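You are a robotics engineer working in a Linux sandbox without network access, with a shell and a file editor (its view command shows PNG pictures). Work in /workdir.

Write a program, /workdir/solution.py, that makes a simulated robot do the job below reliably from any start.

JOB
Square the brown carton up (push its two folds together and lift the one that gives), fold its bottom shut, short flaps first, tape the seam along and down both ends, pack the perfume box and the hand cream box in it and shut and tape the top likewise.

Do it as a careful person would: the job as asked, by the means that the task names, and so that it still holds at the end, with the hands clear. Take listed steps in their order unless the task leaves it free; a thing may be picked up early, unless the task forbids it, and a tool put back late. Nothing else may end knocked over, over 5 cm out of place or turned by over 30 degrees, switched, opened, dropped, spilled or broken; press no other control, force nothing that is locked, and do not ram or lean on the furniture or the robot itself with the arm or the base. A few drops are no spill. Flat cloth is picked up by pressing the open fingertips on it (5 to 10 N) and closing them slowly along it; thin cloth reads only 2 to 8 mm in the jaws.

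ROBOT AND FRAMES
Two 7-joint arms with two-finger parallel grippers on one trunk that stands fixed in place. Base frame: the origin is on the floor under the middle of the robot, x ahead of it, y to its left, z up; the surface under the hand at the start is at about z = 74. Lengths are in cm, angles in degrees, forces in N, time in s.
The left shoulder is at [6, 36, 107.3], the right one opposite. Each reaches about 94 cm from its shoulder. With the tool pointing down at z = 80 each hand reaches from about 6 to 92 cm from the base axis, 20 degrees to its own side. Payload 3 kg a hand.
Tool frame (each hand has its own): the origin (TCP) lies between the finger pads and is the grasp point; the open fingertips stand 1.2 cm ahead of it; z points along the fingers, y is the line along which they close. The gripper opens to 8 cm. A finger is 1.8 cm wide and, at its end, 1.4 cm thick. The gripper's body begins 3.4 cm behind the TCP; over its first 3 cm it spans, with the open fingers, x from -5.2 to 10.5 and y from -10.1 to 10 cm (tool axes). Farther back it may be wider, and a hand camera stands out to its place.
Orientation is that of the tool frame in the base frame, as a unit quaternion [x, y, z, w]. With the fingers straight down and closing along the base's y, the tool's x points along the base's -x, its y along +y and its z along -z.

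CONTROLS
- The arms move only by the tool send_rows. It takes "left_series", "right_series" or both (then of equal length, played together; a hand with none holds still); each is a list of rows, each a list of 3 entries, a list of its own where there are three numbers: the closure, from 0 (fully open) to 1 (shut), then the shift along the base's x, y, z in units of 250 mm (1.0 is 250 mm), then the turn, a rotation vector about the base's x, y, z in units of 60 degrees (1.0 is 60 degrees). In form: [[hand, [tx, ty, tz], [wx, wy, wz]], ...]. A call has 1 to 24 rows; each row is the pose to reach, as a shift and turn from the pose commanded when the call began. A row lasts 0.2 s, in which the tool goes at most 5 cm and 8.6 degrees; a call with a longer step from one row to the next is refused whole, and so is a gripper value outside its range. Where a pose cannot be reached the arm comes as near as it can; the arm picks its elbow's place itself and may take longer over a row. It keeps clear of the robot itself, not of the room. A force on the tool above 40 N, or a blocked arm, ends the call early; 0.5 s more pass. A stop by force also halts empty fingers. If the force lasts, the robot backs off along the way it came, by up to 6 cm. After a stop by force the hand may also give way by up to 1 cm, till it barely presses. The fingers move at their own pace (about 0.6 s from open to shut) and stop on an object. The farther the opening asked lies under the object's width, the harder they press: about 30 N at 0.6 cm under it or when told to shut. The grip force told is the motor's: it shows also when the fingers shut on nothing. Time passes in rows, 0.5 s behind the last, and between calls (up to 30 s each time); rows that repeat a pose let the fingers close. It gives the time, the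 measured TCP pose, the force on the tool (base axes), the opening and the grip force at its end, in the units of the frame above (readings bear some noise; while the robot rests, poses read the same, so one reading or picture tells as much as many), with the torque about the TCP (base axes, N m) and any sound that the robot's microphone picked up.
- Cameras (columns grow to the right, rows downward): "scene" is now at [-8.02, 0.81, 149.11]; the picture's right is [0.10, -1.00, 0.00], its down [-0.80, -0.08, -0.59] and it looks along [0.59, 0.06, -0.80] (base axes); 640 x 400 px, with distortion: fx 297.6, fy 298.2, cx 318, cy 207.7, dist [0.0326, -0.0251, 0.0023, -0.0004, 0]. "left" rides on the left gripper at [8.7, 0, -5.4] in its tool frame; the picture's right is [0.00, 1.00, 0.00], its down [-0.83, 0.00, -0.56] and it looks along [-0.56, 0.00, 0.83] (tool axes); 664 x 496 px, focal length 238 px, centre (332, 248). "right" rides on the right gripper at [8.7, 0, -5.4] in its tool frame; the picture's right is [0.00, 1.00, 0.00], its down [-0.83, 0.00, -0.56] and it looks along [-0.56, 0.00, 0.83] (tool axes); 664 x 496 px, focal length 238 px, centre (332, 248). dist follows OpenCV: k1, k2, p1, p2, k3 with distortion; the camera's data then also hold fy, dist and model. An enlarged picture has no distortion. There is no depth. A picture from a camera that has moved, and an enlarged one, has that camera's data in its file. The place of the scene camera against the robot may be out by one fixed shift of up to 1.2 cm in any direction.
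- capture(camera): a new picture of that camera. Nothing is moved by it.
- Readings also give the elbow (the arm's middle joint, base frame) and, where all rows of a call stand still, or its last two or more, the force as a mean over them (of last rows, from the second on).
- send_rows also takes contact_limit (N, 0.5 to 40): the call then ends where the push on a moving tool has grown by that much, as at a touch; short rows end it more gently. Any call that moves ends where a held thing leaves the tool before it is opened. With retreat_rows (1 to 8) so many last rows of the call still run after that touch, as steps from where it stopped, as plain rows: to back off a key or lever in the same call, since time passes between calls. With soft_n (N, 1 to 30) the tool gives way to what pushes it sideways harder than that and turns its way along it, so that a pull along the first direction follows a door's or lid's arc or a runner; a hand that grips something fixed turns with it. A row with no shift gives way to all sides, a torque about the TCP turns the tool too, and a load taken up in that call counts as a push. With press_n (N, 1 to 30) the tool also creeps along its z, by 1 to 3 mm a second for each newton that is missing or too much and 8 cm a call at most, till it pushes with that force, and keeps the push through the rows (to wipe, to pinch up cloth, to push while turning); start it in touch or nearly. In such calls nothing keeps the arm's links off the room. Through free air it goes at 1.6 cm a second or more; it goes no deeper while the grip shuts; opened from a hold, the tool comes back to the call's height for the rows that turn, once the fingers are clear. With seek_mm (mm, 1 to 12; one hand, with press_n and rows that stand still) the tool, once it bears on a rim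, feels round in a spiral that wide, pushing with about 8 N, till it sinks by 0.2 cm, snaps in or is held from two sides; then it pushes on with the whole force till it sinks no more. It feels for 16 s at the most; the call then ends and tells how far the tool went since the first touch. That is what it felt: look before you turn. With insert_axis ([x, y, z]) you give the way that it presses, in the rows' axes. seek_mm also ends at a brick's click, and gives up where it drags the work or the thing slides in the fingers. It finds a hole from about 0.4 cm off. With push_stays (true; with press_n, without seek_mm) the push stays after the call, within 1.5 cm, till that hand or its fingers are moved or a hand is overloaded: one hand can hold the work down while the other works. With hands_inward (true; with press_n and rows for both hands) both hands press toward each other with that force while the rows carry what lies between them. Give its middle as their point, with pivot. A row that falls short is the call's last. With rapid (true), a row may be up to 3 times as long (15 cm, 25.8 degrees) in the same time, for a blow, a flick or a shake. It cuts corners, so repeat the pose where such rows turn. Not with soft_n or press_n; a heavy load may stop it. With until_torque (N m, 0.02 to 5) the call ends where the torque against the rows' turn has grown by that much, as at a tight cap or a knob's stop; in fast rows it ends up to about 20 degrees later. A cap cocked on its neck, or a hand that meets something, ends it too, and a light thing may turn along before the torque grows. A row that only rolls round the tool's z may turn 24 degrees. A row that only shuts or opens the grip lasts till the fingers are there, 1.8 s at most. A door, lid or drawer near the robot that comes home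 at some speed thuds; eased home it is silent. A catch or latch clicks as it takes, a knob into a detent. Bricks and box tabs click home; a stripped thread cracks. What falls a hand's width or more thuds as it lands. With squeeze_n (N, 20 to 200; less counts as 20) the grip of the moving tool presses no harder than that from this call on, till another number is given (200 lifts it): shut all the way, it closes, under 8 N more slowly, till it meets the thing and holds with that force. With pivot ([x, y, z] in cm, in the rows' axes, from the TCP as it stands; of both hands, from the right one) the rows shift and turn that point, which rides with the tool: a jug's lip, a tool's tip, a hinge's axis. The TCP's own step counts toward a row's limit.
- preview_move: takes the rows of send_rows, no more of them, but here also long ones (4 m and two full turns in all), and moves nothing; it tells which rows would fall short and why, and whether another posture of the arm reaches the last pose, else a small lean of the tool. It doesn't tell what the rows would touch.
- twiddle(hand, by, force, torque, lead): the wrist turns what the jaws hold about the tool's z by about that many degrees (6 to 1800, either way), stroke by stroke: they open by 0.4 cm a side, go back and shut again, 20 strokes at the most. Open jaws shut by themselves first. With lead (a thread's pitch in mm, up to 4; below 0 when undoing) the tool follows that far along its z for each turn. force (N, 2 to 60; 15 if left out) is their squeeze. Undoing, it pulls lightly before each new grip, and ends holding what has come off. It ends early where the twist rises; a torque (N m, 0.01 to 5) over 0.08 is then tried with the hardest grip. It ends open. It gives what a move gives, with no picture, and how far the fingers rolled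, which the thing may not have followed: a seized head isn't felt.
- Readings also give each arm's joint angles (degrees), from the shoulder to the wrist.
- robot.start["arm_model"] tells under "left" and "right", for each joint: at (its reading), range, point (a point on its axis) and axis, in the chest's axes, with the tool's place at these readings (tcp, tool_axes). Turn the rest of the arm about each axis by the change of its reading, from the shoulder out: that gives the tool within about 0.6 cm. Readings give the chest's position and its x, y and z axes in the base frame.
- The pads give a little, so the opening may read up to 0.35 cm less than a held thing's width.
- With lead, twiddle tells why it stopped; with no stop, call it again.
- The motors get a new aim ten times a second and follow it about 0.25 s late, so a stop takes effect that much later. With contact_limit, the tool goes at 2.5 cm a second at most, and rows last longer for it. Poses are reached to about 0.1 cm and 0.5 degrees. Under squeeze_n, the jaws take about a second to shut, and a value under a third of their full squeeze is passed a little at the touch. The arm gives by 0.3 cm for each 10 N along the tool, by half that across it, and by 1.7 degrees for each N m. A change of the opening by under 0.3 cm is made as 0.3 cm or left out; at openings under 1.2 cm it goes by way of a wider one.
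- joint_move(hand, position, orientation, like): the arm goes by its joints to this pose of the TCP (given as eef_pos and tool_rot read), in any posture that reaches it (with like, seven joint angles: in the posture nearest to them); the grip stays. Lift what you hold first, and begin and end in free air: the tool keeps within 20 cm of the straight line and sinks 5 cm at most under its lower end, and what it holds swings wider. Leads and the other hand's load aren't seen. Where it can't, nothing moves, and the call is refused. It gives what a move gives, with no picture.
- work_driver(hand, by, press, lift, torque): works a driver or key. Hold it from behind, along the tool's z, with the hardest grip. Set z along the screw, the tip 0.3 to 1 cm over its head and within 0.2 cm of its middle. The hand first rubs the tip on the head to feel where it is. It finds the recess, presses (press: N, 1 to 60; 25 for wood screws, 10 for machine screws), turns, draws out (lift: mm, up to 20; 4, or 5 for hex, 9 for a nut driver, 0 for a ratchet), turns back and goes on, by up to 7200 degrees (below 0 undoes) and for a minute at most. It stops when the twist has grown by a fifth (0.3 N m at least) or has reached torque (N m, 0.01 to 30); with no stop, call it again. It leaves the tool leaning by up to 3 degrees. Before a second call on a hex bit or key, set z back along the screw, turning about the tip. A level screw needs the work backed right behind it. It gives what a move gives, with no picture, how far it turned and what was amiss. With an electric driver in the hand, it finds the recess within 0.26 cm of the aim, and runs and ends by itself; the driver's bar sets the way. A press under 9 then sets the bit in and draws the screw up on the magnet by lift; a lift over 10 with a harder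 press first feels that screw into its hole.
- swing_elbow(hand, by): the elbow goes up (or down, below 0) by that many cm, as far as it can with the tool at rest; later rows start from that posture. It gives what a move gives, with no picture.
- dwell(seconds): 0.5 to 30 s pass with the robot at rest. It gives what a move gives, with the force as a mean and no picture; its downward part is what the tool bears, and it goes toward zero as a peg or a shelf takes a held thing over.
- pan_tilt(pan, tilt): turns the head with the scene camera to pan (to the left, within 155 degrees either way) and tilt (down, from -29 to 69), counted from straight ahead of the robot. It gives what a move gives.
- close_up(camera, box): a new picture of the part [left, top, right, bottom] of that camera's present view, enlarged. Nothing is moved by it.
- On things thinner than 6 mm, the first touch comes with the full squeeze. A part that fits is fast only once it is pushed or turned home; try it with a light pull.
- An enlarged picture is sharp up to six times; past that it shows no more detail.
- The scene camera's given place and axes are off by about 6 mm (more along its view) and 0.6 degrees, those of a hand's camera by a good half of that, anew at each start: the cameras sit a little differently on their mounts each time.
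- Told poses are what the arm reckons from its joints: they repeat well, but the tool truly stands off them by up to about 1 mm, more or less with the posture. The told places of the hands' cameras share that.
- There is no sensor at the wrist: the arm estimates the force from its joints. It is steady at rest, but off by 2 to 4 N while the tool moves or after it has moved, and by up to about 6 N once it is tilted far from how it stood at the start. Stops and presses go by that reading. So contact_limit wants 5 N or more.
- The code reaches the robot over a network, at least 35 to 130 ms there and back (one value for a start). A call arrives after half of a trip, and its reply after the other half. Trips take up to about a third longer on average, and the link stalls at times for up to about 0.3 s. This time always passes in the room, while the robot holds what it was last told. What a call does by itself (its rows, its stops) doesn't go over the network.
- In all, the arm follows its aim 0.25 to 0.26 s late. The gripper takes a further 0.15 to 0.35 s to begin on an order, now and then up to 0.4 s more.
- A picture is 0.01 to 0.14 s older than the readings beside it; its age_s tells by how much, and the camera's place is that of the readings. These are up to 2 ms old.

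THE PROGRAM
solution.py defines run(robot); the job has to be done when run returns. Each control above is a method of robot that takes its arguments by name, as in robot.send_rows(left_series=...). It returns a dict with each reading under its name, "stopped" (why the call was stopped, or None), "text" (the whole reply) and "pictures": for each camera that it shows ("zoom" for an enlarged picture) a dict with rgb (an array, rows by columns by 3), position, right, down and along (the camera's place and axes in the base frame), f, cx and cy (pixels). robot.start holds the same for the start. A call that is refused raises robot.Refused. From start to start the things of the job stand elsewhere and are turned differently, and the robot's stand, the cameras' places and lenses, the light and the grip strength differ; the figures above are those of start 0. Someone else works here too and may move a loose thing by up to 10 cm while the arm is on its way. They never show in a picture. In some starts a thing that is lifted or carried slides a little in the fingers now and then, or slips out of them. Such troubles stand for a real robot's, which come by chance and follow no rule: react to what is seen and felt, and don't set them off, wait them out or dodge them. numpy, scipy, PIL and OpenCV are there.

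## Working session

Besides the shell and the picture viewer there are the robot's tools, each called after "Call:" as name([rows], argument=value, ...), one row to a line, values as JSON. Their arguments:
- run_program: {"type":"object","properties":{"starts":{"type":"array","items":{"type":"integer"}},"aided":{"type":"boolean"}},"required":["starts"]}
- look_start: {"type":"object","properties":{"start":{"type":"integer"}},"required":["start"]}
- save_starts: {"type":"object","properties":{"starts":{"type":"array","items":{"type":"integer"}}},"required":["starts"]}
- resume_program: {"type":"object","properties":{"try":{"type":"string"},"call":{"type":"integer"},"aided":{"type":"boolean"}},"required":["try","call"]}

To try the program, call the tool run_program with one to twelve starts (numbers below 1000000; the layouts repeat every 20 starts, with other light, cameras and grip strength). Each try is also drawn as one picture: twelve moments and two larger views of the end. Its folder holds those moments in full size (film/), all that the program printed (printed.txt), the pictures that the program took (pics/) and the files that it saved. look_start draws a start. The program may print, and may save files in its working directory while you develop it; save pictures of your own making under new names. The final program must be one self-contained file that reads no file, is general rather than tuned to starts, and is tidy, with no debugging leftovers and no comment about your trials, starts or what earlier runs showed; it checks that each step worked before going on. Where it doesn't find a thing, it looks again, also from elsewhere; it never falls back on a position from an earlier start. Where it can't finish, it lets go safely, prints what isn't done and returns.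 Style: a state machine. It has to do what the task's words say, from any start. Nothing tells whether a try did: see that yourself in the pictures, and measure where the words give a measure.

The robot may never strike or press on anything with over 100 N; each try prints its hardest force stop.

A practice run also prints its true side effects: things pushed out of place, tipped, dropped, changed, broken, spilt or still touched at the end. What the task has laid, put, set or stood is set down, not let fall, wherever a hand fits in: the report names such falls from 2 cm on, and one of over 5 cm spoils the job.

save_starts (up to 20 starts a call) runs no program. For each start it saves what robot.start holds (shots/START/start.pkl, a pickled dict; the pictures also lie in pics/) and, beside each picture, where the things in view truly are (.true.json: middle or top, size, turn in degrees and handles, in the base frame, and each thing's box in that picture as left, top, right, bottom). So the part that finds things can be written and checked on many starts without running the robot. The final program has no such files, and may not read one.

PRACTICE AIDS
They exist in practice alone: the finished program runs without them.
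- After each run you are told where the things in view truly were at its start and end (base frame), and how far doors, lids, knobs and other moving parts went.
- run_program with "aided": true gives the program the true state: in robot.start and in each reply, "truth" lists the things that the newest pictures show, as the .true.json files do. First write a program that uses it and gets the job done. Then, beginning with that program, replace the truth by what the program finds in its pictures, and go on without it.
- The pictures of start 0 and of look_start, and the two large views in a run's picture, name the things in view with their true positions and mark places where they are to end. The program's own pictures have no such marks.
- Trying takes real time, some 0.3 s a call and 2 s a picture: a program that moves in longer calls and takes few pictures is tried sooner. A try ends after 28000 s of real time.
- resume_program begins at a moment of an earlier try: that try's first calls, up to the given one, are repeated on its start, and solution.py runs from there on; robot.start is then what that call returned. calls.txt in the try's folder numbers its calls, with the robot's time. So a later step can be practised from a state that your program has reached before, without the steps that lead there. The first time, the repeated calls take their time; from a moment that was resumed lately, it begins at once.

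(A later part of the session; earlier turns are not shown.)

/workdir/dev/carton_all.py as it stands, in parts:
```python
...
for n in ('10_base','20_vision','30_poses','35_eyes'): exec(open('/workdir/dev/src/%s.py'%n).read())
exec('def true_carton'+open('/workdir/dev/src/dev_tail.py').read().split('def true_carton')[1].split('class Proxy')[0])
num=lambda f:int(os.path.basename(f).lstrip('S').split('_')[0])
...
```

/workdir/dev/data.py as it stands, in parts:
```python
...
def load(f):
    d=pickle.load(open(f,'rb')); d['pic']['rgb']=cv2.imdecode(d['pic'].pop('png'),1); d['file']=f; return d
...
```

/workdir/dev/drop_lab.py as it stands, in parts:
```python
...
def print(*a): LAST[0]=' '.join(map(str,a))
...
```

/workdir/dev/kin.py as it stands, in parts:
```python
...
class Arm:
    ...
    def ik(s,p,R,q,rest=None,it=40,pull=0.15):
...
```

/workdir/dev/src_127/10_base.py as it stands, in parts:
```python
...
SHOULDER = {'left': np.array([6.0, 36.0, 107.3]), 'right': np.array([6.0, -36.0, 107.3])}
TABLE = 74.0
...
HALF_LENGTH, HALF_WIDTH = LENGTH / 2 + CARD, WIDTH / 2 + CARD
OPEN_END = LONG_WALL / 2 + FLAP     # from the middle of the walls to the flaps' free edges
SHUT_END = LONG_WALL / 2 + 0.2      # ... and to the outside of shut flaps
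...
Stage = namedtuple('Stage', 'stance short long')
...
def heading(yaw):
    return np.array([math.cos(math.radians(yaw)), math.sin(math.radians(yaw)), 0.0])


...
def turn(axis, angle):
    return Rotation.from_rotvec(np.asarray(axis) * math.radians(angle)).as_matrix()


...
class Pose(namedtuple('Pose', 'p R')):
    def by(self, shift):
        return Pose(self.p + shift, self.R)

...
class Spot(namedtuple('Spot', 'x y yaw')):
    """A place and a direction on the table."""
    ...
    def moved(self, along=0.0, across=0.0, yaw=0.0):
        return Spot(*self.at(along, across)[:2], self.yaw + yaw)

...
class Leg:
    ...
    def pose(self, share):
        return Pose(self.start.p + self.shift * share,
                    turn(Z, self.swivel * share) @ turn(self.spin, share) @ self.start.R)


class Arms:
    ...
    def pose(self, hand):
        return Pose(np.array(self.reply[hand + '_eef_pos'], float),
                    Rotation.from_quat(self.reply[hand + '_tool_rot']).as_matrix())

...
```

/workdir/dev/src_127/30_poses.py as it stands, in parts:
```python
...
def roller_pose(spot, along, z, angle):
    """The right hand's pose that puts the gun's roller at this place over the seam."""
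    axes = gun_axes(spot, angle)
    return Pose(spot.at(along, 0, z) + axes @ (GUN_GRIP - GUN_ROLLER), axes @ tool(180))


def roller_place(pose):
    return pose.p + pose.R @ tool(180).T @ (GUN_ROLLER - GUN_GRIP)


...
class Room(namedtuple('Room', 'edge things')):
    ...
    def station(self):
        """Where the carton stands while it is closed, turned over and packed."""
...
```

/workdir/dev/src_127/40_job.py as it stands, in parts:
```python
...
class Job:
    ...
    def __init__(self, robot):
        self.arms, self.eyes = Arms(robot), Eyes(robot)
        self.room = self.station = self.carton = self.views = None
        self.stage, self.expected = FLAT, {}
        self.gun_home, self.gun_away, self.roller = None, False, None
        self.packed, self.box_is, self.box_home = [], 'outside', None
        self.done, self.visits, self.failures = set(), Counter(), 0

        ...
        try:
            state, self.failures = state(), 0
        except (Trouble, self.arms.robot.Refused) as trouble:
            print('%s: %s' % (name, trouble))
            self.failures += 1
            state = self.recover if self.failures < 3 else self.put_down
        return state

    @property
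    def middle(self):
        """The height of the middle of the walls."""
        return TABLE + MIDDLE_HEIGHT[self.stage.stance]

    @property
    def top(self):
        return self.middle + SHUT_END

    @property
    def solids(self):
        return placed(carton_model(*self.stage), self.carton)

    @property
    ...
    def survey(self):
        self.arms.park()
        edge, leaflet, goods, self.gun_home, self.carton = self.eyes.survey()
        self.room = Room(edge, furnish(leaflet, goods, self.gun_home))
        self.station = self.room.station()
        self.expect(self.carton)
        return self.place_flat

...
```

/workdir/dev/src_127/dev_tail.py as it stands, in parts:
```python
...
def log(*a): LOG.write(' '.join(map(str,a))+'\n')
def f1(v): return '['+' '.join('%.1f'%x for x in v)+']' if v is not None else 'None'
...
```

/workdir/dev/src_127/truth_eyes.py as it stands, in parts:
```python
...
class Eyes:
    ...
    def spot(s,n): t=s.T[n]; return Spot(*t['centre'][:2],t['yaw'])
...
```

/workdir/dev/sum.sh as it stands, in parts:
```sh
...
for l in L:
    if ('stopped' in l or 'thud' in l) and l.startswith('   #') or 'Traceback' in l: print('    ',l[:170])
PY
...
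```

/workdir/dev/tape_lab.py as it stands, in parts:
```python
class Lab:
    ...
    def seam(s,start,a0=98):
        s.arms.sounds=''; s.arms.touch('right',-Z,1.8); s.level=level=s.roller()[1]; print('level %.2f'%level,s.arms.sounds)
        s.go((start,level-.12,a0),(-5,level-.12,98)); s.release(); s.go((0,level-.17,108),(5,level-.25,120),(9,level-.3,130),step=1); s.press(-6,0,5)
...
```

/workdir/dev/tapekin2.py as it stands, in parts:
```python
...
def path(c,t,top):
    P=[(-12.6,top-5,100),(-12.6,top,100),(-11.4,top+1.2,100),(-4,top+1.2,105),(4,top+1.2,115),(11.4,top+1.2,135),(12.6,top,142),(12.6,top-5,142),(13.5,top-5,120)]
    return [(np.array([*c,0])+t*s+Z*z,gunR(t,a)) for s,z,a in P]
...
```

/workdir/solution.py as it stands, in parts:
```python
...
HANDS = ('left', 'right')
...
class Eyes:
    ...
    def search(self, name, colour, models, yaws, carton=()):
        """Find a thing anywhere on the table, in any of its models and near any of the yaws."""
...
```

```bash
cd /workdir && cat dev/tape_room.py; cat dev/src/dev_tail.py; cat dev/kin.py | head -70
```

```text
import sys,pickle; sys.path.insert(0,'/workdir/dev')
for f in ('10_base','20_vision','30_poses'): exec(open('/workdir/dev/src/%s.py'%f).read())
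from kin import Arm
A=Arm(pickle.load(open('/workdir/shots/3/start.pkl','rb')),'right')
NEAR=HALF_LENGTH+1.2; FAR=-NEAR
def gunpts(pose):
    R=pose.R@tool(180).T; P=np.vstack([cylinder(GUN_ROLL,5.45,2.6),cylinder(GUN_ROLLER,1.2,2.6)]); return (P-GUN_GRIP)@R.T+pose.p
def shoulder(pose,j1=-29):
    e=pose.p+pose.R[:,0]*np.linspace(6,11.5,6)[:,None]-SHOULDER['right']; a=heading(j1+90); t=np.clip(e@a,-8,8)
    return np.linalg.norm(e-t[:,None]*a,axis=1).min()
def leaf(P,foot=75.9): 
    P=P[P[:,2]<102]; return ((foot+.51*(P[:,2]-74)-P[:,0])*.891).min() if len(P) else 99
top=TABLE+OPEN_END+SHUT_END
print('calib: touched',shoulder(roller_pose(Spot(53,-12.8,205),NEAR+1.5,top-1.7,158).by(.69*roller_pose(Spot(53,-12.8,205),0,0,158).R[:,0])),'free',shoulder(roller_pose(Spot(53.1,-12.8,205),NEAR+1.5,top-1.7,158)),'hard',shoulder(roller_pose(Spot(50,-14.4,200.5),NEAR+1.5,top-1.7,158)))
for x,yaw in[(53,205),(55,205),(55,208),(56,205),(56,208),(57,205),(57,202),(60,197.4),(60,201)]:
  for y in(-15,-10):
    c=Spot(x,y,yaw); side=lambda al,k,z=85:roller_pose(c,FAR-al,z,100).by(k*c.across)
    way=[side(-1.5,15),side(0,12.5),side(1.6,10.5),side(2,0),side(2,0,75.2),roller_pose(c,FAR+1,top+2.8,98)]
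    q=[-29,37,11,101,57,106,33]; out=[]
    for p in way:
        q,e,m=A.ik(p.p,p.R,q,it=60); out.append('%d%s'%(q[3],'!' if e>.2 else '')+('' if in_reach('right',p) else '*'))
    p=roller_pose(c,NEAR+1.5,top-1.7,158)
    print(x,y,yaw,'shoulder %.1f'%shoulder(p),'leaflet gun',np.round([leaf(gunpts(w)) for w in way[2:5]],1),'hand %.1f'%min(leaf(points_of([w])) for w in way),'J4',out)


import pickle, traceback, time, os
LOG=open('log.txt','w',buffering=1)
def log(*a): LOG.write(' '.join(map(str,a))+'\n')
def f1(v): return '['+' '.join('%.1f'%x for x in v)+']' if v is not None else 'None'
def true_carton(T,stance):
    P=lambda n:T.get('brown carton'+n)
    if stance=='flat':
        t=P('') or P(' inside')
        if t is None: return None
        c=np.array(t['centre']) if 'centre' in t else np.array(t['top'])+4.3*heading(t['yaw']+90)
        return Spot(c[0],c[1],t['yaw']).moved(7.5)
    pairs=[(P(' left wall'),P(' right wall'),0),(P(''),P(' back wall'),90)]
    if stance=='lying' and P(''): return Spot(*P('')['centre'][:2],P('')['yaw'])
    if stance=='on end': pairs=pairs[1:]
    for a,b,o in pairs:
        if a and b:
            a,b=np.array(a['centre']),np.array(b['centre']); return Spot(*((a+b)/2)[:2],yaw_of(b-a)+o)
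class Proxy:
    def __init__(s,robot): s.r=robot; s.n=0; s.start=robot.start; s.Refused=robot.Refused; s.T={}; s.A={}; s.last=robot.start; s.ext=[0,0]; s.npic=0; s.state=''
    def __getattr__(s,k):
        def f(**a):
            s.n+=1; r=getattr(s.r,k)(**a)
            if 'left_elbow' in r: s.last=r; s.ext=[max(s.ext[0],r['left_elbow'][1]),min(s.ext[1],r['right_elbow'][1])]
            if k in('send_rows','joint_move') and (r['right_elbow'][1]>-18 or r['left_elbow'][1]<10 or max(r[x+'_joint angles'][3] for x in HANDS)>167 or 'other arm' in r['text']): log('   POSTURE #%d %s'%(s.n,s.state),' '.join('%s J%s E%s'%(x[0],[round(v) for v in r[x+'_joint angles']],[round(v) for v in r[x+'_elbow']]) for x in HANDS).replace(', ',','),'other arm' in r['text'])
            if k in('capture','close_up'):
                s.T={t['name']:t for t in r.get('truth',[])}; s.A=s.T if k=='close_up' else {**s.A,**s.T}
                for c,p in r['pictures'].items():
                    s.npic+=1; p=dict(p); p['png']=cv2.imencode('.png',p.pop('rgb'))[1]; pickle.dump(dict(pic=p,truth=s.T,call=s.n),open('%03d_%s_%s.pkl'%(s.n,s.state,c),'wb'))
            if k in('send_rows','dwell') and max(np.linalg.norm(r[x+'_wrist_force']) for x in HANDS)>globals().get('FMIN',17): log('   FORCE #%d %s'%(s.n,s.state),' '.join('%s %.0f %s'%(x[0],np.linalg.norm(r[x+'_wrist_force']),f1(r[x+'_wrist_force'])) for x in HANDS))
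            h=[l for l in r['text'].split('\n') if 'heard' in l and ('thud' in l or 'snap' in l or 'rip' not in l)]
            if h or (r.get('stopped') and 'as much as' not in r['stopped']): log('   #%d'%s.n,k,h,r.get('stopped'))
            return r
        return f
def note(a,tag):
    log('   %s'%tag,' | '.join('%s %s e%s F%s w%.2f g%.0f J%s'%(h[0],f1(a.pose(h).p),f1(a.pose(h).p-a.aim[h].p),f1(a.reply[h+'_wrist_force']),a.opening(h),a.reply[h+'_gripper_force'],[round(x) for x in a.reply[h+'_joint angles']]) for h in HANDS).replace(', ',','))
def spy(owner,name,show):
    old=getattr(owner,name) if not isinstance(owner,dict) else owner[name]
    def new(*a,**k):
        t=time.process_time(); r=old(*a,**k); log('   ',name,show(r,*a,**k),'(%.1fs)'%(time.process_time()-t)); return r
    owner.__setitem__(name,new) if isinstance(owner,dict) else setattr(owner,name,new)
NAMES={'gun':'red tape gun'}
def truth_of(px,name,stance='flat',like=None):
    if name=='carton': t=true_carton(px.A,stance) if stance!='flat' else true_carton(px.T,stance)
    else: t=px.T.get(NAMES.get(name,name)); t=t and Spot(*t['centre'][:2],t['yaw'])
    if not t or like is None: return ''
    t=t.facing(like.yaw); d=like.at()-t.at(); return 'err(al %.2f ac %.2f yaw %.1f)'%(d@like.along,d@like.across,like.yaw-t.yaw)
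def angles(px): return ' '.join(sorted(''.join(w[0] if w!='back' else 'K' for w in n.split()[2:])+'=%.0f'%t['now'] for n,t in px.A.items() if 'now' in t and abs(t['now'])>1.5))
RESUME=None
def run(robot):
    px=Proxy(robot); job=Job(px); state=job.survey; G=globals()
    spy(Eyes,'from_hands',lambda r,s,h,n,m,g:'%s %s guess %s %s'%(n,f1(r),f1(g),truth_of(px,n,like=r)))
    spy(Eyes,'survey',lambda r,s:'edge %.1f leaflet %s goods %s gun %s flat %s shift %s %s'%(r[0],f1(r[1]),[f1(v) for v in r[2].values()],f1(r[3]),f1(r[4]),f1(s.shift),truth_of(px,'carton',like=r[4])))
    spy(Eyes,'carton',lambda r,s,e:'%s %s planned %s %s %s'%(tuple(r.kind),f1(r.spot),f1(e[r.kind]),truth_of(px,'carton',r.kind.stance,r.spot),angles(px)))
    old_best=Eyes.best
    def best(s,views,colour,models,guesses,slack=1.0):
        r=old_best(s,views,colour,models,guesses,slack)
        if colour=='carton' and len(models)>1 and r:
            m=Match(views,colour); v={k:m.merit(placed(models[k],m.fit(models[k],guesses[k]))) for k in models if guesses[k]}
            log('    jury',{'%s/%d/%d'%k:round(100*x/max(v.values()),1) for k,x in v.items()})
        return r
    Eyes.best=best
    old_acc=Match.accepts
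    def accepts(s,solids,slack):
        f=s.faults(solids); r=old_acc(s,solids,slack)
        if max(f[0]/.5,f[1]/.14/slack,f[2]/.4/slack)>.8 and f[0]<.8: log('    MARGIN #%d'%px.n,r,'%.2f %.2f %.2f slack %.1f'%(*f,slack))
        return r
    Match.accepts=accepts
    spy(Eyes,'gun',lambda r,s,*a:'%s %s TRUE %s'%(r.kind,f1(r.spot),(lambda t:t and '%s yaw %s tilt %s h %s'%(t['centre'],t['yaw'],t['tilt'],t['handles']))(px.A.get('red tape gun'))))
    spy(Room,'route',lambda r,*a:'%d: '%len(r)+' '.join('%.0f,%.0f,%.0f'%tuple(x) for x in r[::3]+r[-1:])); spy(Room,'stroke',lambda r,*a:'%s %d cam %.0f..%.0f lean %.0f'%(r[0],len(r[1]),yaw_of(r[1][0].R[:,0]),yaw_of(r[1][-1].R[:,0]),-math.degrees(math.asin(r[1][0].R[2,0]))))
    spy(Eyes,'box',lambda r,s,n,*a:'%s %s'%(f1(r),truth_of(px,n,like=r)))
    spy(G,'gun_slide',lambda r,*a:'%.2f'%r); spy(Eyes,'calibrate',lambda r,s,*a:f1(s.shift))
    spy(G,'wall_angle',lambda r,*a:'%.0f %s'%(r[0],f1(r[1]))); spy(G,'short_flap_angles',lambda r,*a:f1(r)); spy(View,'share',lambda r,*a:'%.2f'%r)
    spy(Roller,'roll',lambda r,s,*w,**k:'%s lag %.2f dz %.2f F%s w%.2f g%.0f slide %.2f %s'%(f1(w[-1]),s.lag(),(s.arms.pose('right').p-s.arms.aim['right'].p)[2],f1(s.arms.reply['right_wrist_force']),s.arms.opening('right'),s.arms.reply['right_gripper_force'],s.slide,s.arms.reply['text'].count('rip,')+s.arms.reply['text'].count(': rip')))
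    spy(Arms,'touch',lambda r,s,h,*a,**k:'%s %s z %.2f w%.2f'%(r,h,s.pose(h).p[2],s.opening(h)))
    if RESUME:
        d=pickle.load(open(RESUME,'rb')); px.n=d.pop('n'); state=getattr(job,d.pop('state')); job.arms.closure=d.pop('closure'); e=d.pop('eyes')
        job.eyes.tints,job.eyes.shift,job.eyes.top=e[:3]; job.eyes.overview=View.__new__(View); job.eyes.overview.__dict__.update(e[3])
        edge,ob=d.pop('room'); ob=ob if isinstance(ob,dict) else {'tray':ob[:1],'perfume box':ob[1:2],'hand cream box':ob[2:3],'gun':ob[3:6],'leaflet':ob[6:]}; job.room=Room(edge,{k:[Obstacle(Spot(*o[0]),*o[1:]) for o in v] for k,v in ob.items()})
        job.station,job.carton,job.gun_home=(Spot(*d[k]) for k in('station','carton','gun_home')); job.stage=Stage(*d['stage']); job.expected={Stage(*k):Spot(*v) for k,v in d['expected'].items()}
        job.gun_away,job.packed,job.done=d['gun_away'],list(d['packed']),d['done']; job.box_is=d.get('box',('outside',))[0]; job.roller=Roller(job.arms,job.carton,job.top) if job.stage.stance in MIDDLE_HEIGHT else None
        if 'prepare' in G: state=prepare(job,state) or state
    N0=px.n
    try:
        while state:
            px.state=state.__name__; log('STATE #%d t=%.0f'%(px.n,px.last['time']),px.state,'elbows %.0f %.0f'%tuple(px.ext)); px.ext=[0,0]
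            if job.room and px.state!='check_tape':
                o=job.eyes.overview.__dict__
                pickle.dump(dict(n=px.n,state=px.state,closure=job.arms.closure,eyes=(job.eyes.tints,job.eyes.shift,job.eyes.top,{k:o[k] for k in('position','axes','focal','centre')}),room=(job.room.edge,{k:[(tuple(o[0]),)+tuple(o[1:]) for o in v] for k,v in job.room.things.items()}),station=tuple(job.station),carton=tuple(job.carton),gun_home=tuple(job.gun_home),stage=tuple(job.stage),expected={tuple(k):tuple(v) for k,v in job.expected.items()},gun_away=job.gun_away,packed=job.packed,box=(job.box_is,),done=job.done),open('S%d_%s.st'%(px.n,px.state),'wb'))
            if px.state in G.get('UNTIL',()) and px.n>N0: break
            state=job.step(state)
            if state==job.recover:
                note(job.arms,'TROUBLE'); log(job.arms.reply['text'][:400])
                if G.get('STOP'): break
    except Exception as e:
        log(traceback.format_exc()); print('CRASH in',px.state,repr(e)[:300])
import numpy as np, math
from scipy.spatial.transform import Rotation as Rot
def rodr(a,t):
    K=np.array([[0,-a[2],a[1]],[a[2],0,-a[0]],[-a[1],a[0],0]]); return np.eye(3)+math.sin(t)*K+(1-math.cos(t))*K@K
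class Arm:
    def __init__(s,start,h):
        m=start['arm_model'][h]; c=np.array(start['chest position'])
        s.q0=np.array(m['at']); s.lim=np.array(m['range']); s.P=np.array(m['point'])+c
        s.A=np.array(m['axis']); s.A/=np.linalg.norm(s.A,axis=1)[:,None]
        s.tcp=np.array(m['tcp'])+c; U,_,V=np.linalg.svd(np.array(m['tool_axes']).T); s.R=U@V
    def fk(s,q):
        R=np.eye(3); t=np.zeros(3); P=[];A=[]
        for i in range(7):
            P.append(R@s.P[i]+t); A.append(R@s.A[i]); Q=rodr(s.A[i],math.radians(q[i]-s.q0[i]))
            t=t+R@(s.P[i]-Q@s.P[i]); R=R@Q
        return R@s.tcp+t,R@s.R,np.array(P),np.array(A)
    def ik(s,p,R,q,rest=None,it=40,pull=0.15):
        q=np.array(q,float); mid=s.lim.mean(1); half=(s.lim[:,1]-s.lim[:,0])/2
        for k in range(it):
            x,X,P,A=s.fk(q); e=np.r_[(p-x)/20,Rot.from_matrix(R@X.T).as_rotvec()]
            J=np.vstack([np.cross(A,x-P).T/20,A.T]); Ji=J.T@np.linalg.inv(J@J.T+1e-3*np.eye(6))
            n=(q-mid)/half; g=-n**7*0.6
            if rest is not None: g=g+pull*np.radians(rest-q)*np.array([1,.3,1,0,.3,0,0])
            d=Ji@e+((np.eye(7)-Ji@J)@g if k<it-6 else 0); d*=min(1,0.3/max(1e-9,abs(d).max()))
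            q=np.clip(q+np.degrees(d),s.lim[:,0],s.lim[:,1])
        x,X,P,A=s.fk(q)
        return q,np.linalg.norm(p-x)+20*Rot.from_matrix(R@X.T).magnitude(),(np.minimum(q-s.lim[:,0],s.lim[:,1]-q)).min()
```

```bash
cd /workdir && python3 - <<'E'
import re
p='dev/src/dev_tail.py'; s=open(p).read()
s=s.replace("""            h=[l for l in r['text'].split('\\n') if 'heard' in l""","""            odd=[l for l in r['text'].split('\\n') if re.search('lean|touch|rub|brush|met |struck|hit ',l) and 'stopped' not in l]
            if odd: log('   LEAN #%d %s'%(s.n,s.state),odd,' '.join('%s %s'%(x[0],f1(r[x+'_eef_pos'])) for x in HANDS))
            h=[l for l in r['text'].split('\\n') if 'heard' in l""")
open(p,'w').write(s)
E
grep -c LEAN dev/src/dev_tail.py
for d in runs/126_* runs/130_* ; do echo $d; grep -h "^    survey" $d/log.txt | cut -c1-60; done; for l in $(ls -d runs/1[01]*_start*); do [ -f $l/log.txt ] && echo $(basename $l) $(grep -h "^    survey" $l/log.txt | head -1| cut -c11-52); done | awk '{split($1,a,"start"); k=a[2]%20; v[k]=$0} END{for(k=0;k<20;k++) print k, v[k]}'; sed -n 1398,1493p solution.py
```

```text
1
runs/126_start303
    survey edge 24.0 leaflet [77.5 -16.0 -0.0] goods ['[49.1
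runs/126_start306
    survey edge 29.5 leaflet [81.5 -23.8 6.3] goods ['[54.4 
runs/126_start314
    survey edge 28.9 leaflet [81.6 -24.8 5.4] goods ['[64.4 
runs/126_start315
    survey edge 24.2 leaflet [77.5 -20.8 -7.6] goods ['[65.0
runs/126_start318
    survey edge 24.3 leaflet [75.0 -29.5 -0.0] goods ['[52.9
runs/130_start415
    survey edge 24.3 leaflet [80.5 -20.8 -7.4] goods ['[65.3
0 
1 
2 
3 
4 110_start144
5 109_start5 edge 30.8 leaflet [82.0 -20.8 20.0] goods
6 109_start6 edge 29.1 leaflet [82.5 -26.5 6.0] goods
7 106_start147 edge 40.4 leaflet [92.0 -11.2 -0.0] goods
8 109_start8 edge 30.2 leaflet [83.0 -15.8 -0.0] goods
9 109_start9 edge 35.4 leaflet [88.0 -7.0 -1.7] goods
10 119_start210
11 107_start151
12 112_start12
13 108_start153
14 117_start214 edge 30.1 leaflet [82.6 -22.8 3.0] goods
15 100_start135 edge 23.8 leaflet [78.2 -21.2 -8.1] goods
16 
17 
18 117_start218 edge 24.0 leaflet [77.5 -28.8 -0.0] goods
19 100_start139 edge 30.2 leaflet [83.2 -27.2 -18.4] good
        arms.both(pose, [(0, 6, 12), (0, 2.5, 0)])
        arms.sync()
        arms.both(pose, [(0, -0.3, 0)], step=0.5, hold=3)
        arms.both(pose, [(share, -0.3, 1.2) for share in np.linspace(0, 1, 19)], step=1.5, hold=2)
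        arms.both(pose, [(1, -0.3, 0.1)], step=0.4, hold=2)
        arms.both(pose, [(1, 2, 0.1)], step=0.5)
        arms.both(pose, [(1, 5, 12)])

    def stand_up(self):
        """Stand the open tube on its top flaps. The hands centre it, which tells the head's error."""
        goal = self.station._replace(yaw=np.interp(self.station.x, [53, 62], [FOLD_YAW, 262]))
        self.tumble(STAND_UP, goal, 'bottom up', 0)
        state = self.inspect()
        if self.stage.stance == 'bottom up' and self.carton.near(goal, 1, 4):
            self.eyes.calibrate(goal, self.eyes.near(self.views[:1], 'carton', carton_model(*self.stage), goal), 1.5)
        return state

    def turn_onto_end(self):
        self.tumble(ONTO_END, self.station._replace(yaw=183.0), 'on end', 90)
        return self.inspect

    def turn_onto_bottom(self):
        self.tumble(ONTO_BOTTOM, self.station._replace(yaw=195.0), 'upright', 90)
        return self.inspect

    def swivel(self, goal, ways):
        """Close in on the carton's long sides by these ways, and turn it on the table between the hands."""
        arms, start = self.arms, self.carton
        arms.closure = dict.fromkeys(HANDS, 0.0)
        self.over_long_flaps()
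        self.on_long_flaps([(ways[0][0], 3, 12), ways[0]])
        self.on_long_flaps(ways[1:], step=1.5)
        arms.both(lambda hand, spot: long_flap_pose(hand, spot, self.middle, *ways[-1]),
                  [(start.toward(goal, share),) for share in np.linspace(0, 1, 13)], step=1.5, hold=1)
        self.carton = goal

    def swivel_by_flaps(self, goal):
        self.expect(goal, long=0)
        self.swivel(goal, [(self.stage.long, 2.5)] + [(angle,) for angle in np.linspace(self.stage.long, 12, 6)])

    def set_carton(self):
        """Bring a carton that was pushed aside back for taping: first along its seam, then across and round."""
        start, goal = self.carton, self.taping_spot
        ahead = (goal.at() - start.at()) @ start.along
        if abs(ahead) < 1.2:
            self.expect(goal)
            self.swivel(goal, [(0, 2.5, -3.5), (0, 0.05, -3.5)])
            self.on_long_flaps([(0, 2.5, -3.5), (0, 3, 6)], step=1)
            self.over_long_flaps()
            return self.inspect
        hand = 'left' if ahead > 0 else 'right'

        def pose(travel, *way):
            end = start.moved(SIDE[hand] * (LENGTH - WIDTH) / 2 + travel, 0, -90)
            return long_flap_pose(hand, end, self.middle, 0, *way)
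        self.arms.closure[hand] = 0.0
        self.arms.move(hand, [pose(0, 3, 12).at_height(107), pose(0, 3, 8)])
        self.expect(start.moved(ahead))
        self.arms.ease(hand, [pose(0, 2.5, -3.5), pose(0, 0, -3.5), pose(ahead, 0, -3.5), pose(ahead, 2.5, -3.5)])
        return self.inspect

    def over_long_flaps(self):
        """Both hands stand upright over the long sides, so that the elbows stay in."""
        self.arms.play({hand: [Pose(self.carton.at(0, 17 * SIDE[hand], 107), tool(yaw))]
                        for hand, yaw in zip(HANDS, (180, 260))})

    def on_long_flaps(self, ways, face=1, **options):
        self.arms.both(lambda hand, *way: long_flap_pose(hand, self.carton, self.middle, *way, face=face),
                       ways, **options)

    # ---- shutting an end

    def fold_short_flaps(self):
        """Fold both short flaps far past level and hold them there, for longer if a box is in their way."""
        arms = self.arms

        def pose(hand, *way):
            return short_flap_pose(hand, self.carton, self.middle, *way)
        self.expect(self.carton, short=FOLDED)
        arms.closure = dict.fromkeys(HANDS, 0.0)
        arms.both(pose, [(0, 2.5, 13), (0, 2.5)])
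        met = arms.both(pose, [(angle,) for angle in range(0, 161, 5)], hold=2, contact_limit=15)
        arms.call('dwell', seconds=30 if met else 6)
        back = [(angle,) for angle in range(150, 55, -10) if pose('left', angle).p[2] > arms.aim['left'].p[2]]
        arms.both(pose, back + [(60, 1, 4.5)])
        return self.inspect

    def fold_long_flaps(self):
        """Turn the seam to where the gun can follow it, and crease the long flaps shut."""
        self.swivel_by_flaps(self.taping_spot)
        self.expect(self.carton, long=CREASED)
        self.on_long_flaps([(angle, -0.5 * angle / 90) for angle in range(18, 91, 6)], hold=12)
        self.on_long_flaps([(angle, 0.2) for angle in (80, 65, 50, 35)] + [(30, 3, 7)])
        self.over_long_flaps()
        return self.inspect
```

```bash
cd /workdir && cat > dev/tape_room2.py <<'E'
import sys,pickle; sys.path.insert(0,'/workdir/dev')
for f in ('10_base','20_vision','30_poses'): exec(open('/workdir/dev/src/%s.py'%f).read())
from kin import Arm
A=Arm(pickle.load(open('/workdir/shots/3/start.pkl','rb')),'right')
NEAR=HALF_LENGTH+1.2; FAR=-NEAR
def shoulder(pose,j1=-29):
    e=pose.p+pose.R[:,0]*np.linspace(6,11.5,6)[:,None]-SHOULDER['right']; a=heading(j1+90); t=np.clip(e@a,-8,8)
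    return np.linalg.norm(e-t[:,None]*a,axis=1).min()
top=TABLE+OPEN_END+SHUT_END
print('calib: touched',shoulder(roller_pose(Spot(53,-12.8,205),NEAR+1.5,top-1.7,158).by(.69*roller_pose(Spot(53,-12.8,205),0,0,158).R[:,0])),'free',shoulder(roller_pose(Spot(53.1,-12.8,205),NEAR+1.5,top-1.7,158)),'hard',shoulder(roller_pose(Spot(50,-14.4,200.5),NEAR+1.5,top-1.7,158)))
def wristx(c):
    p=roller_pose(c,FAR-1.3,TABLE+1.6,90); return (p.p-25*p.R[:,2])[0]
print('touch at',wristx(Spot(56.05,-9,205))-.4)
for x in(54,55.5,57):
 for y in(-15,-13,-11,-9):
  row=[]
  for yaw in(205,200,195,190):
    c=Spot(x,y,yaw); q=[-29,37,11,101,57,106,33]; j4=[]
    for w in[(FAR+3,top+1.2,98),(0,top+1.2,108),(5,top+1.2,120),(9,top+1,130),(NEAR-.8,top+1,145),(NEAR+1.5,top-1.7,158),(NEAR,top-5.5,158),(NEAR+2.5,top-5.5,125)]:
        p=roller_pose(c,*w); q,e,m=A.ik(p.p,p.R,q,it=60); j4.append((q[3],e,m))
    j4=np.array(j4)
    row.append('%d: sh %.1f wx %.1f J4 %d e%.1f m%d'%(yaw,shoulder(roller_pose(c,NEAR+1.5,top-1.7,158)),wristx(c),j4[:,0].max(),j4[:,1].max(),j4[:,2].min()))
  print(x,y,' | '.join(row))
E
python3 dev/tape_room2.py
```

```text
calib: touched 7.05137643444469 free 7.737997061864642 hard 4.324547753139438
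touch at 81.90364433712189
54 -15 205: sh 9.0 wx 80.3 J4 158 e0.0 m15 | 200: sh 7.3 wx 78.8 J4 164 e0.0 m9 | 195: sh 7.4 wx 77.2 J4 169 e0.0 m4 | 190: sh 9.1 wx 75.4 J4 174 e0.2 m0
54 -13 205: sh 8.6 wx 80.3 J4 159 e0.0 m14 | 200: sh 7.7 wx 78.8 J4 165 e0.0 m8 | 195: sh 8.5 wx 77.2 J4 170 e0.0 m3 | 190: sh 10.7 wx 75.4 J4 174 e1.9 m0
54 -11 205: sh 8.6 wx 80.3 J4 161 e0.0 m12 | 200: sh 8.5 wx 78.8 J4 166 e0.0 m7 | 195: sh 10.0 wx 77.2 J4 171 e0.0 m2 | 190: sh 12.5 wx 75.4 J4 174 e3.1 m0
54 -9 205: sh 9.1 wx 80.3 J4 161 e0.0 m12 | 200: sh 9.7 wx 78.8 J4 167 e0.0 m6 | 195: sh 11.6 wx 77.2 J4 172 e0.0 m1 | 190: sh 14.3 wx 75.4 J4 174 e3.7 m0
55.5 -15 205: sh 10.3 wx 81.8 J4 156 e0.0 m17 | 200: sh 8.7 wx 80.3 J4 162 e0.0 m11 | 195: sh 8.5 wx 78.7 J4 167 e0.0 m6 | 190: sh 10.0 wx 76.9 J4 172 e0.0 m1
55.5 -13 205: sh 10.0 wx 81.8 J4 157 e0.0 m16 | 200: sh 9.0 wx 80.3 J4 163 e0.0 m10 | 195: sh 9.6 wx 78.7 J4 168 e0.0 m5 | 190: sh 11.5 wx 76.9 J4 173 e0.0 m0
55.5 -11 205: sh 10.0 wx 81.8 J4 158 e0.0 m15 | 200: sh 9.7 wx 80.3 J4 164 e0.0 m9 | 195: sh 10.9 wx 78.7 J4 169 e0.0 m4 | 190: sh 13.1 wx 76.9 J4 174 e0.3 m0
55.5 -9 205: sh 10.4 wx 81.8 J4 159 e0.0 m14 | 200: sh 10.7 wx 80.3 J4 164 e0.0 m9 | 195: sh 12.3 wx 78.7 J4 169 e0.0 m4 | 190: sh 14.8 wx 76.9 J4 174 e0.6 m0
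57 -15 205: sh 11.7 wx 83.3 J4 153 e0.0 m20 | 200: sh 10.1 wx 81.8 J4 159 e0.0 m14 | 195: sh 9.8 wx 80.2 J4 165 e0.0 m8 | 190: sh 11.0 wx 78.4 J4 170 e0.0 m3
57 -13 205: sh 11.4 wx 83.3 J4 155 e0.0 m18 | 200: sh 10.3 wx 81.8 J4 160 e0.0 m13 | 195: sh 10.7 wx 80.2 J4 166 e0.0 m7 | 190: sh 12.3 wx 78.4 J4 171 e0.0 m2
57 -11 205: sh 11.4 wx 83.3 J4 156 e0.0 m17 | 200: sh 10.9 wx 81.8 J4 161 e0.0 m12 | 195: sh 11.9 wx 80.2 J4 166 e0.0 m7 | 190: sh 13.9 wx 78.4 J4 171 e0.0 m2
57 -9 205: sh 11.7 wx 83.3 J4 157 e0.0 m16 | 200: sh 11.9 wx 81.8 J4 162 e0.0 m11 | 195: sh 13.2 wx 80.2 J4 167 e0.0 m6 | 190: sh 15.5 wx 78.4 J4 171 e0.0 m2
```

```bash
cd /workdir
grep -n "def furnish" -B3 dev/src/30_poses.py | head; python3 - <<'E'
p='/workdir/dev/src/30_poses.py'; s=open(p).read()
old='''def roller_place(pose):
'''
new='''def taping_spot(station, leaflet):
    """Where the gun can follow the seam. The wrist swings out behind the carton, so a near leaflet limits the turn."""
    most = np.interp(leaflet.x - station.x, [25, 27], [200, 205]) if leaflet else 205
    return station._replace(yaw=min(most, np.interp(station.x, [56, 65], [205, 189])))


def roller_place(pose):
'''
assert s.count(old)==1; open(p,'w').write(s.replace(old,new))
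p='/workdir/dev/src/40_job.py'; s=open(p).read()
old='''    @property
    def taping_spot(self):
        """Where the gun can follow the seam."""
        return self.station._replace(yaw=np.interp(self.station.x, [56, 65], [205, 189]))

'''
assert s.count(old)==1; s=s.replace(old,'')
old='''        self.station = self.room.station()
'''
assert s.count(old)==1; s=s.replace(old,old+'''        self.taping_spot = taping_spot(self.station, leaflet)
''')
old='self.room = self.station = self.carton = self.views = None'
assert s.count(old)==1; s=s.replace(old,'self.room = self.station = self.taping_spot = self.carton = self.views = None')
open(p,'w').write(s)
p='/workdir/dev/src/dev_tail.py'; s=open(p).read()
old="job.stage=Stage(*d['stage']);"
assert s.count(old)==1; s=s.replace(old,"job.taping_spot=taping_spot(job.station,job.room.things['leaflet'][0].spot.moved(-8) if job.room.things['leaflet'] else None); "+old)
open(p,'w').write(s)
p='/workdir/dev/sum.sh'; s=open(p).read()
s=s.replace("or 'Traceback' in l:","or 'Traceback' in l or 'LEAN' in l or 'POSTURE' in l:")
open(p,'w').write(s)
E
bash dev/build.sh; awk 'length>120' dev/src/[1-4]*.py
```

```text
211-    return np.array([spot.at(a * half_along, b * half_across) for a, b in rim])
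212-
213-
214:def furnish(leaflet, goods, gun):
```

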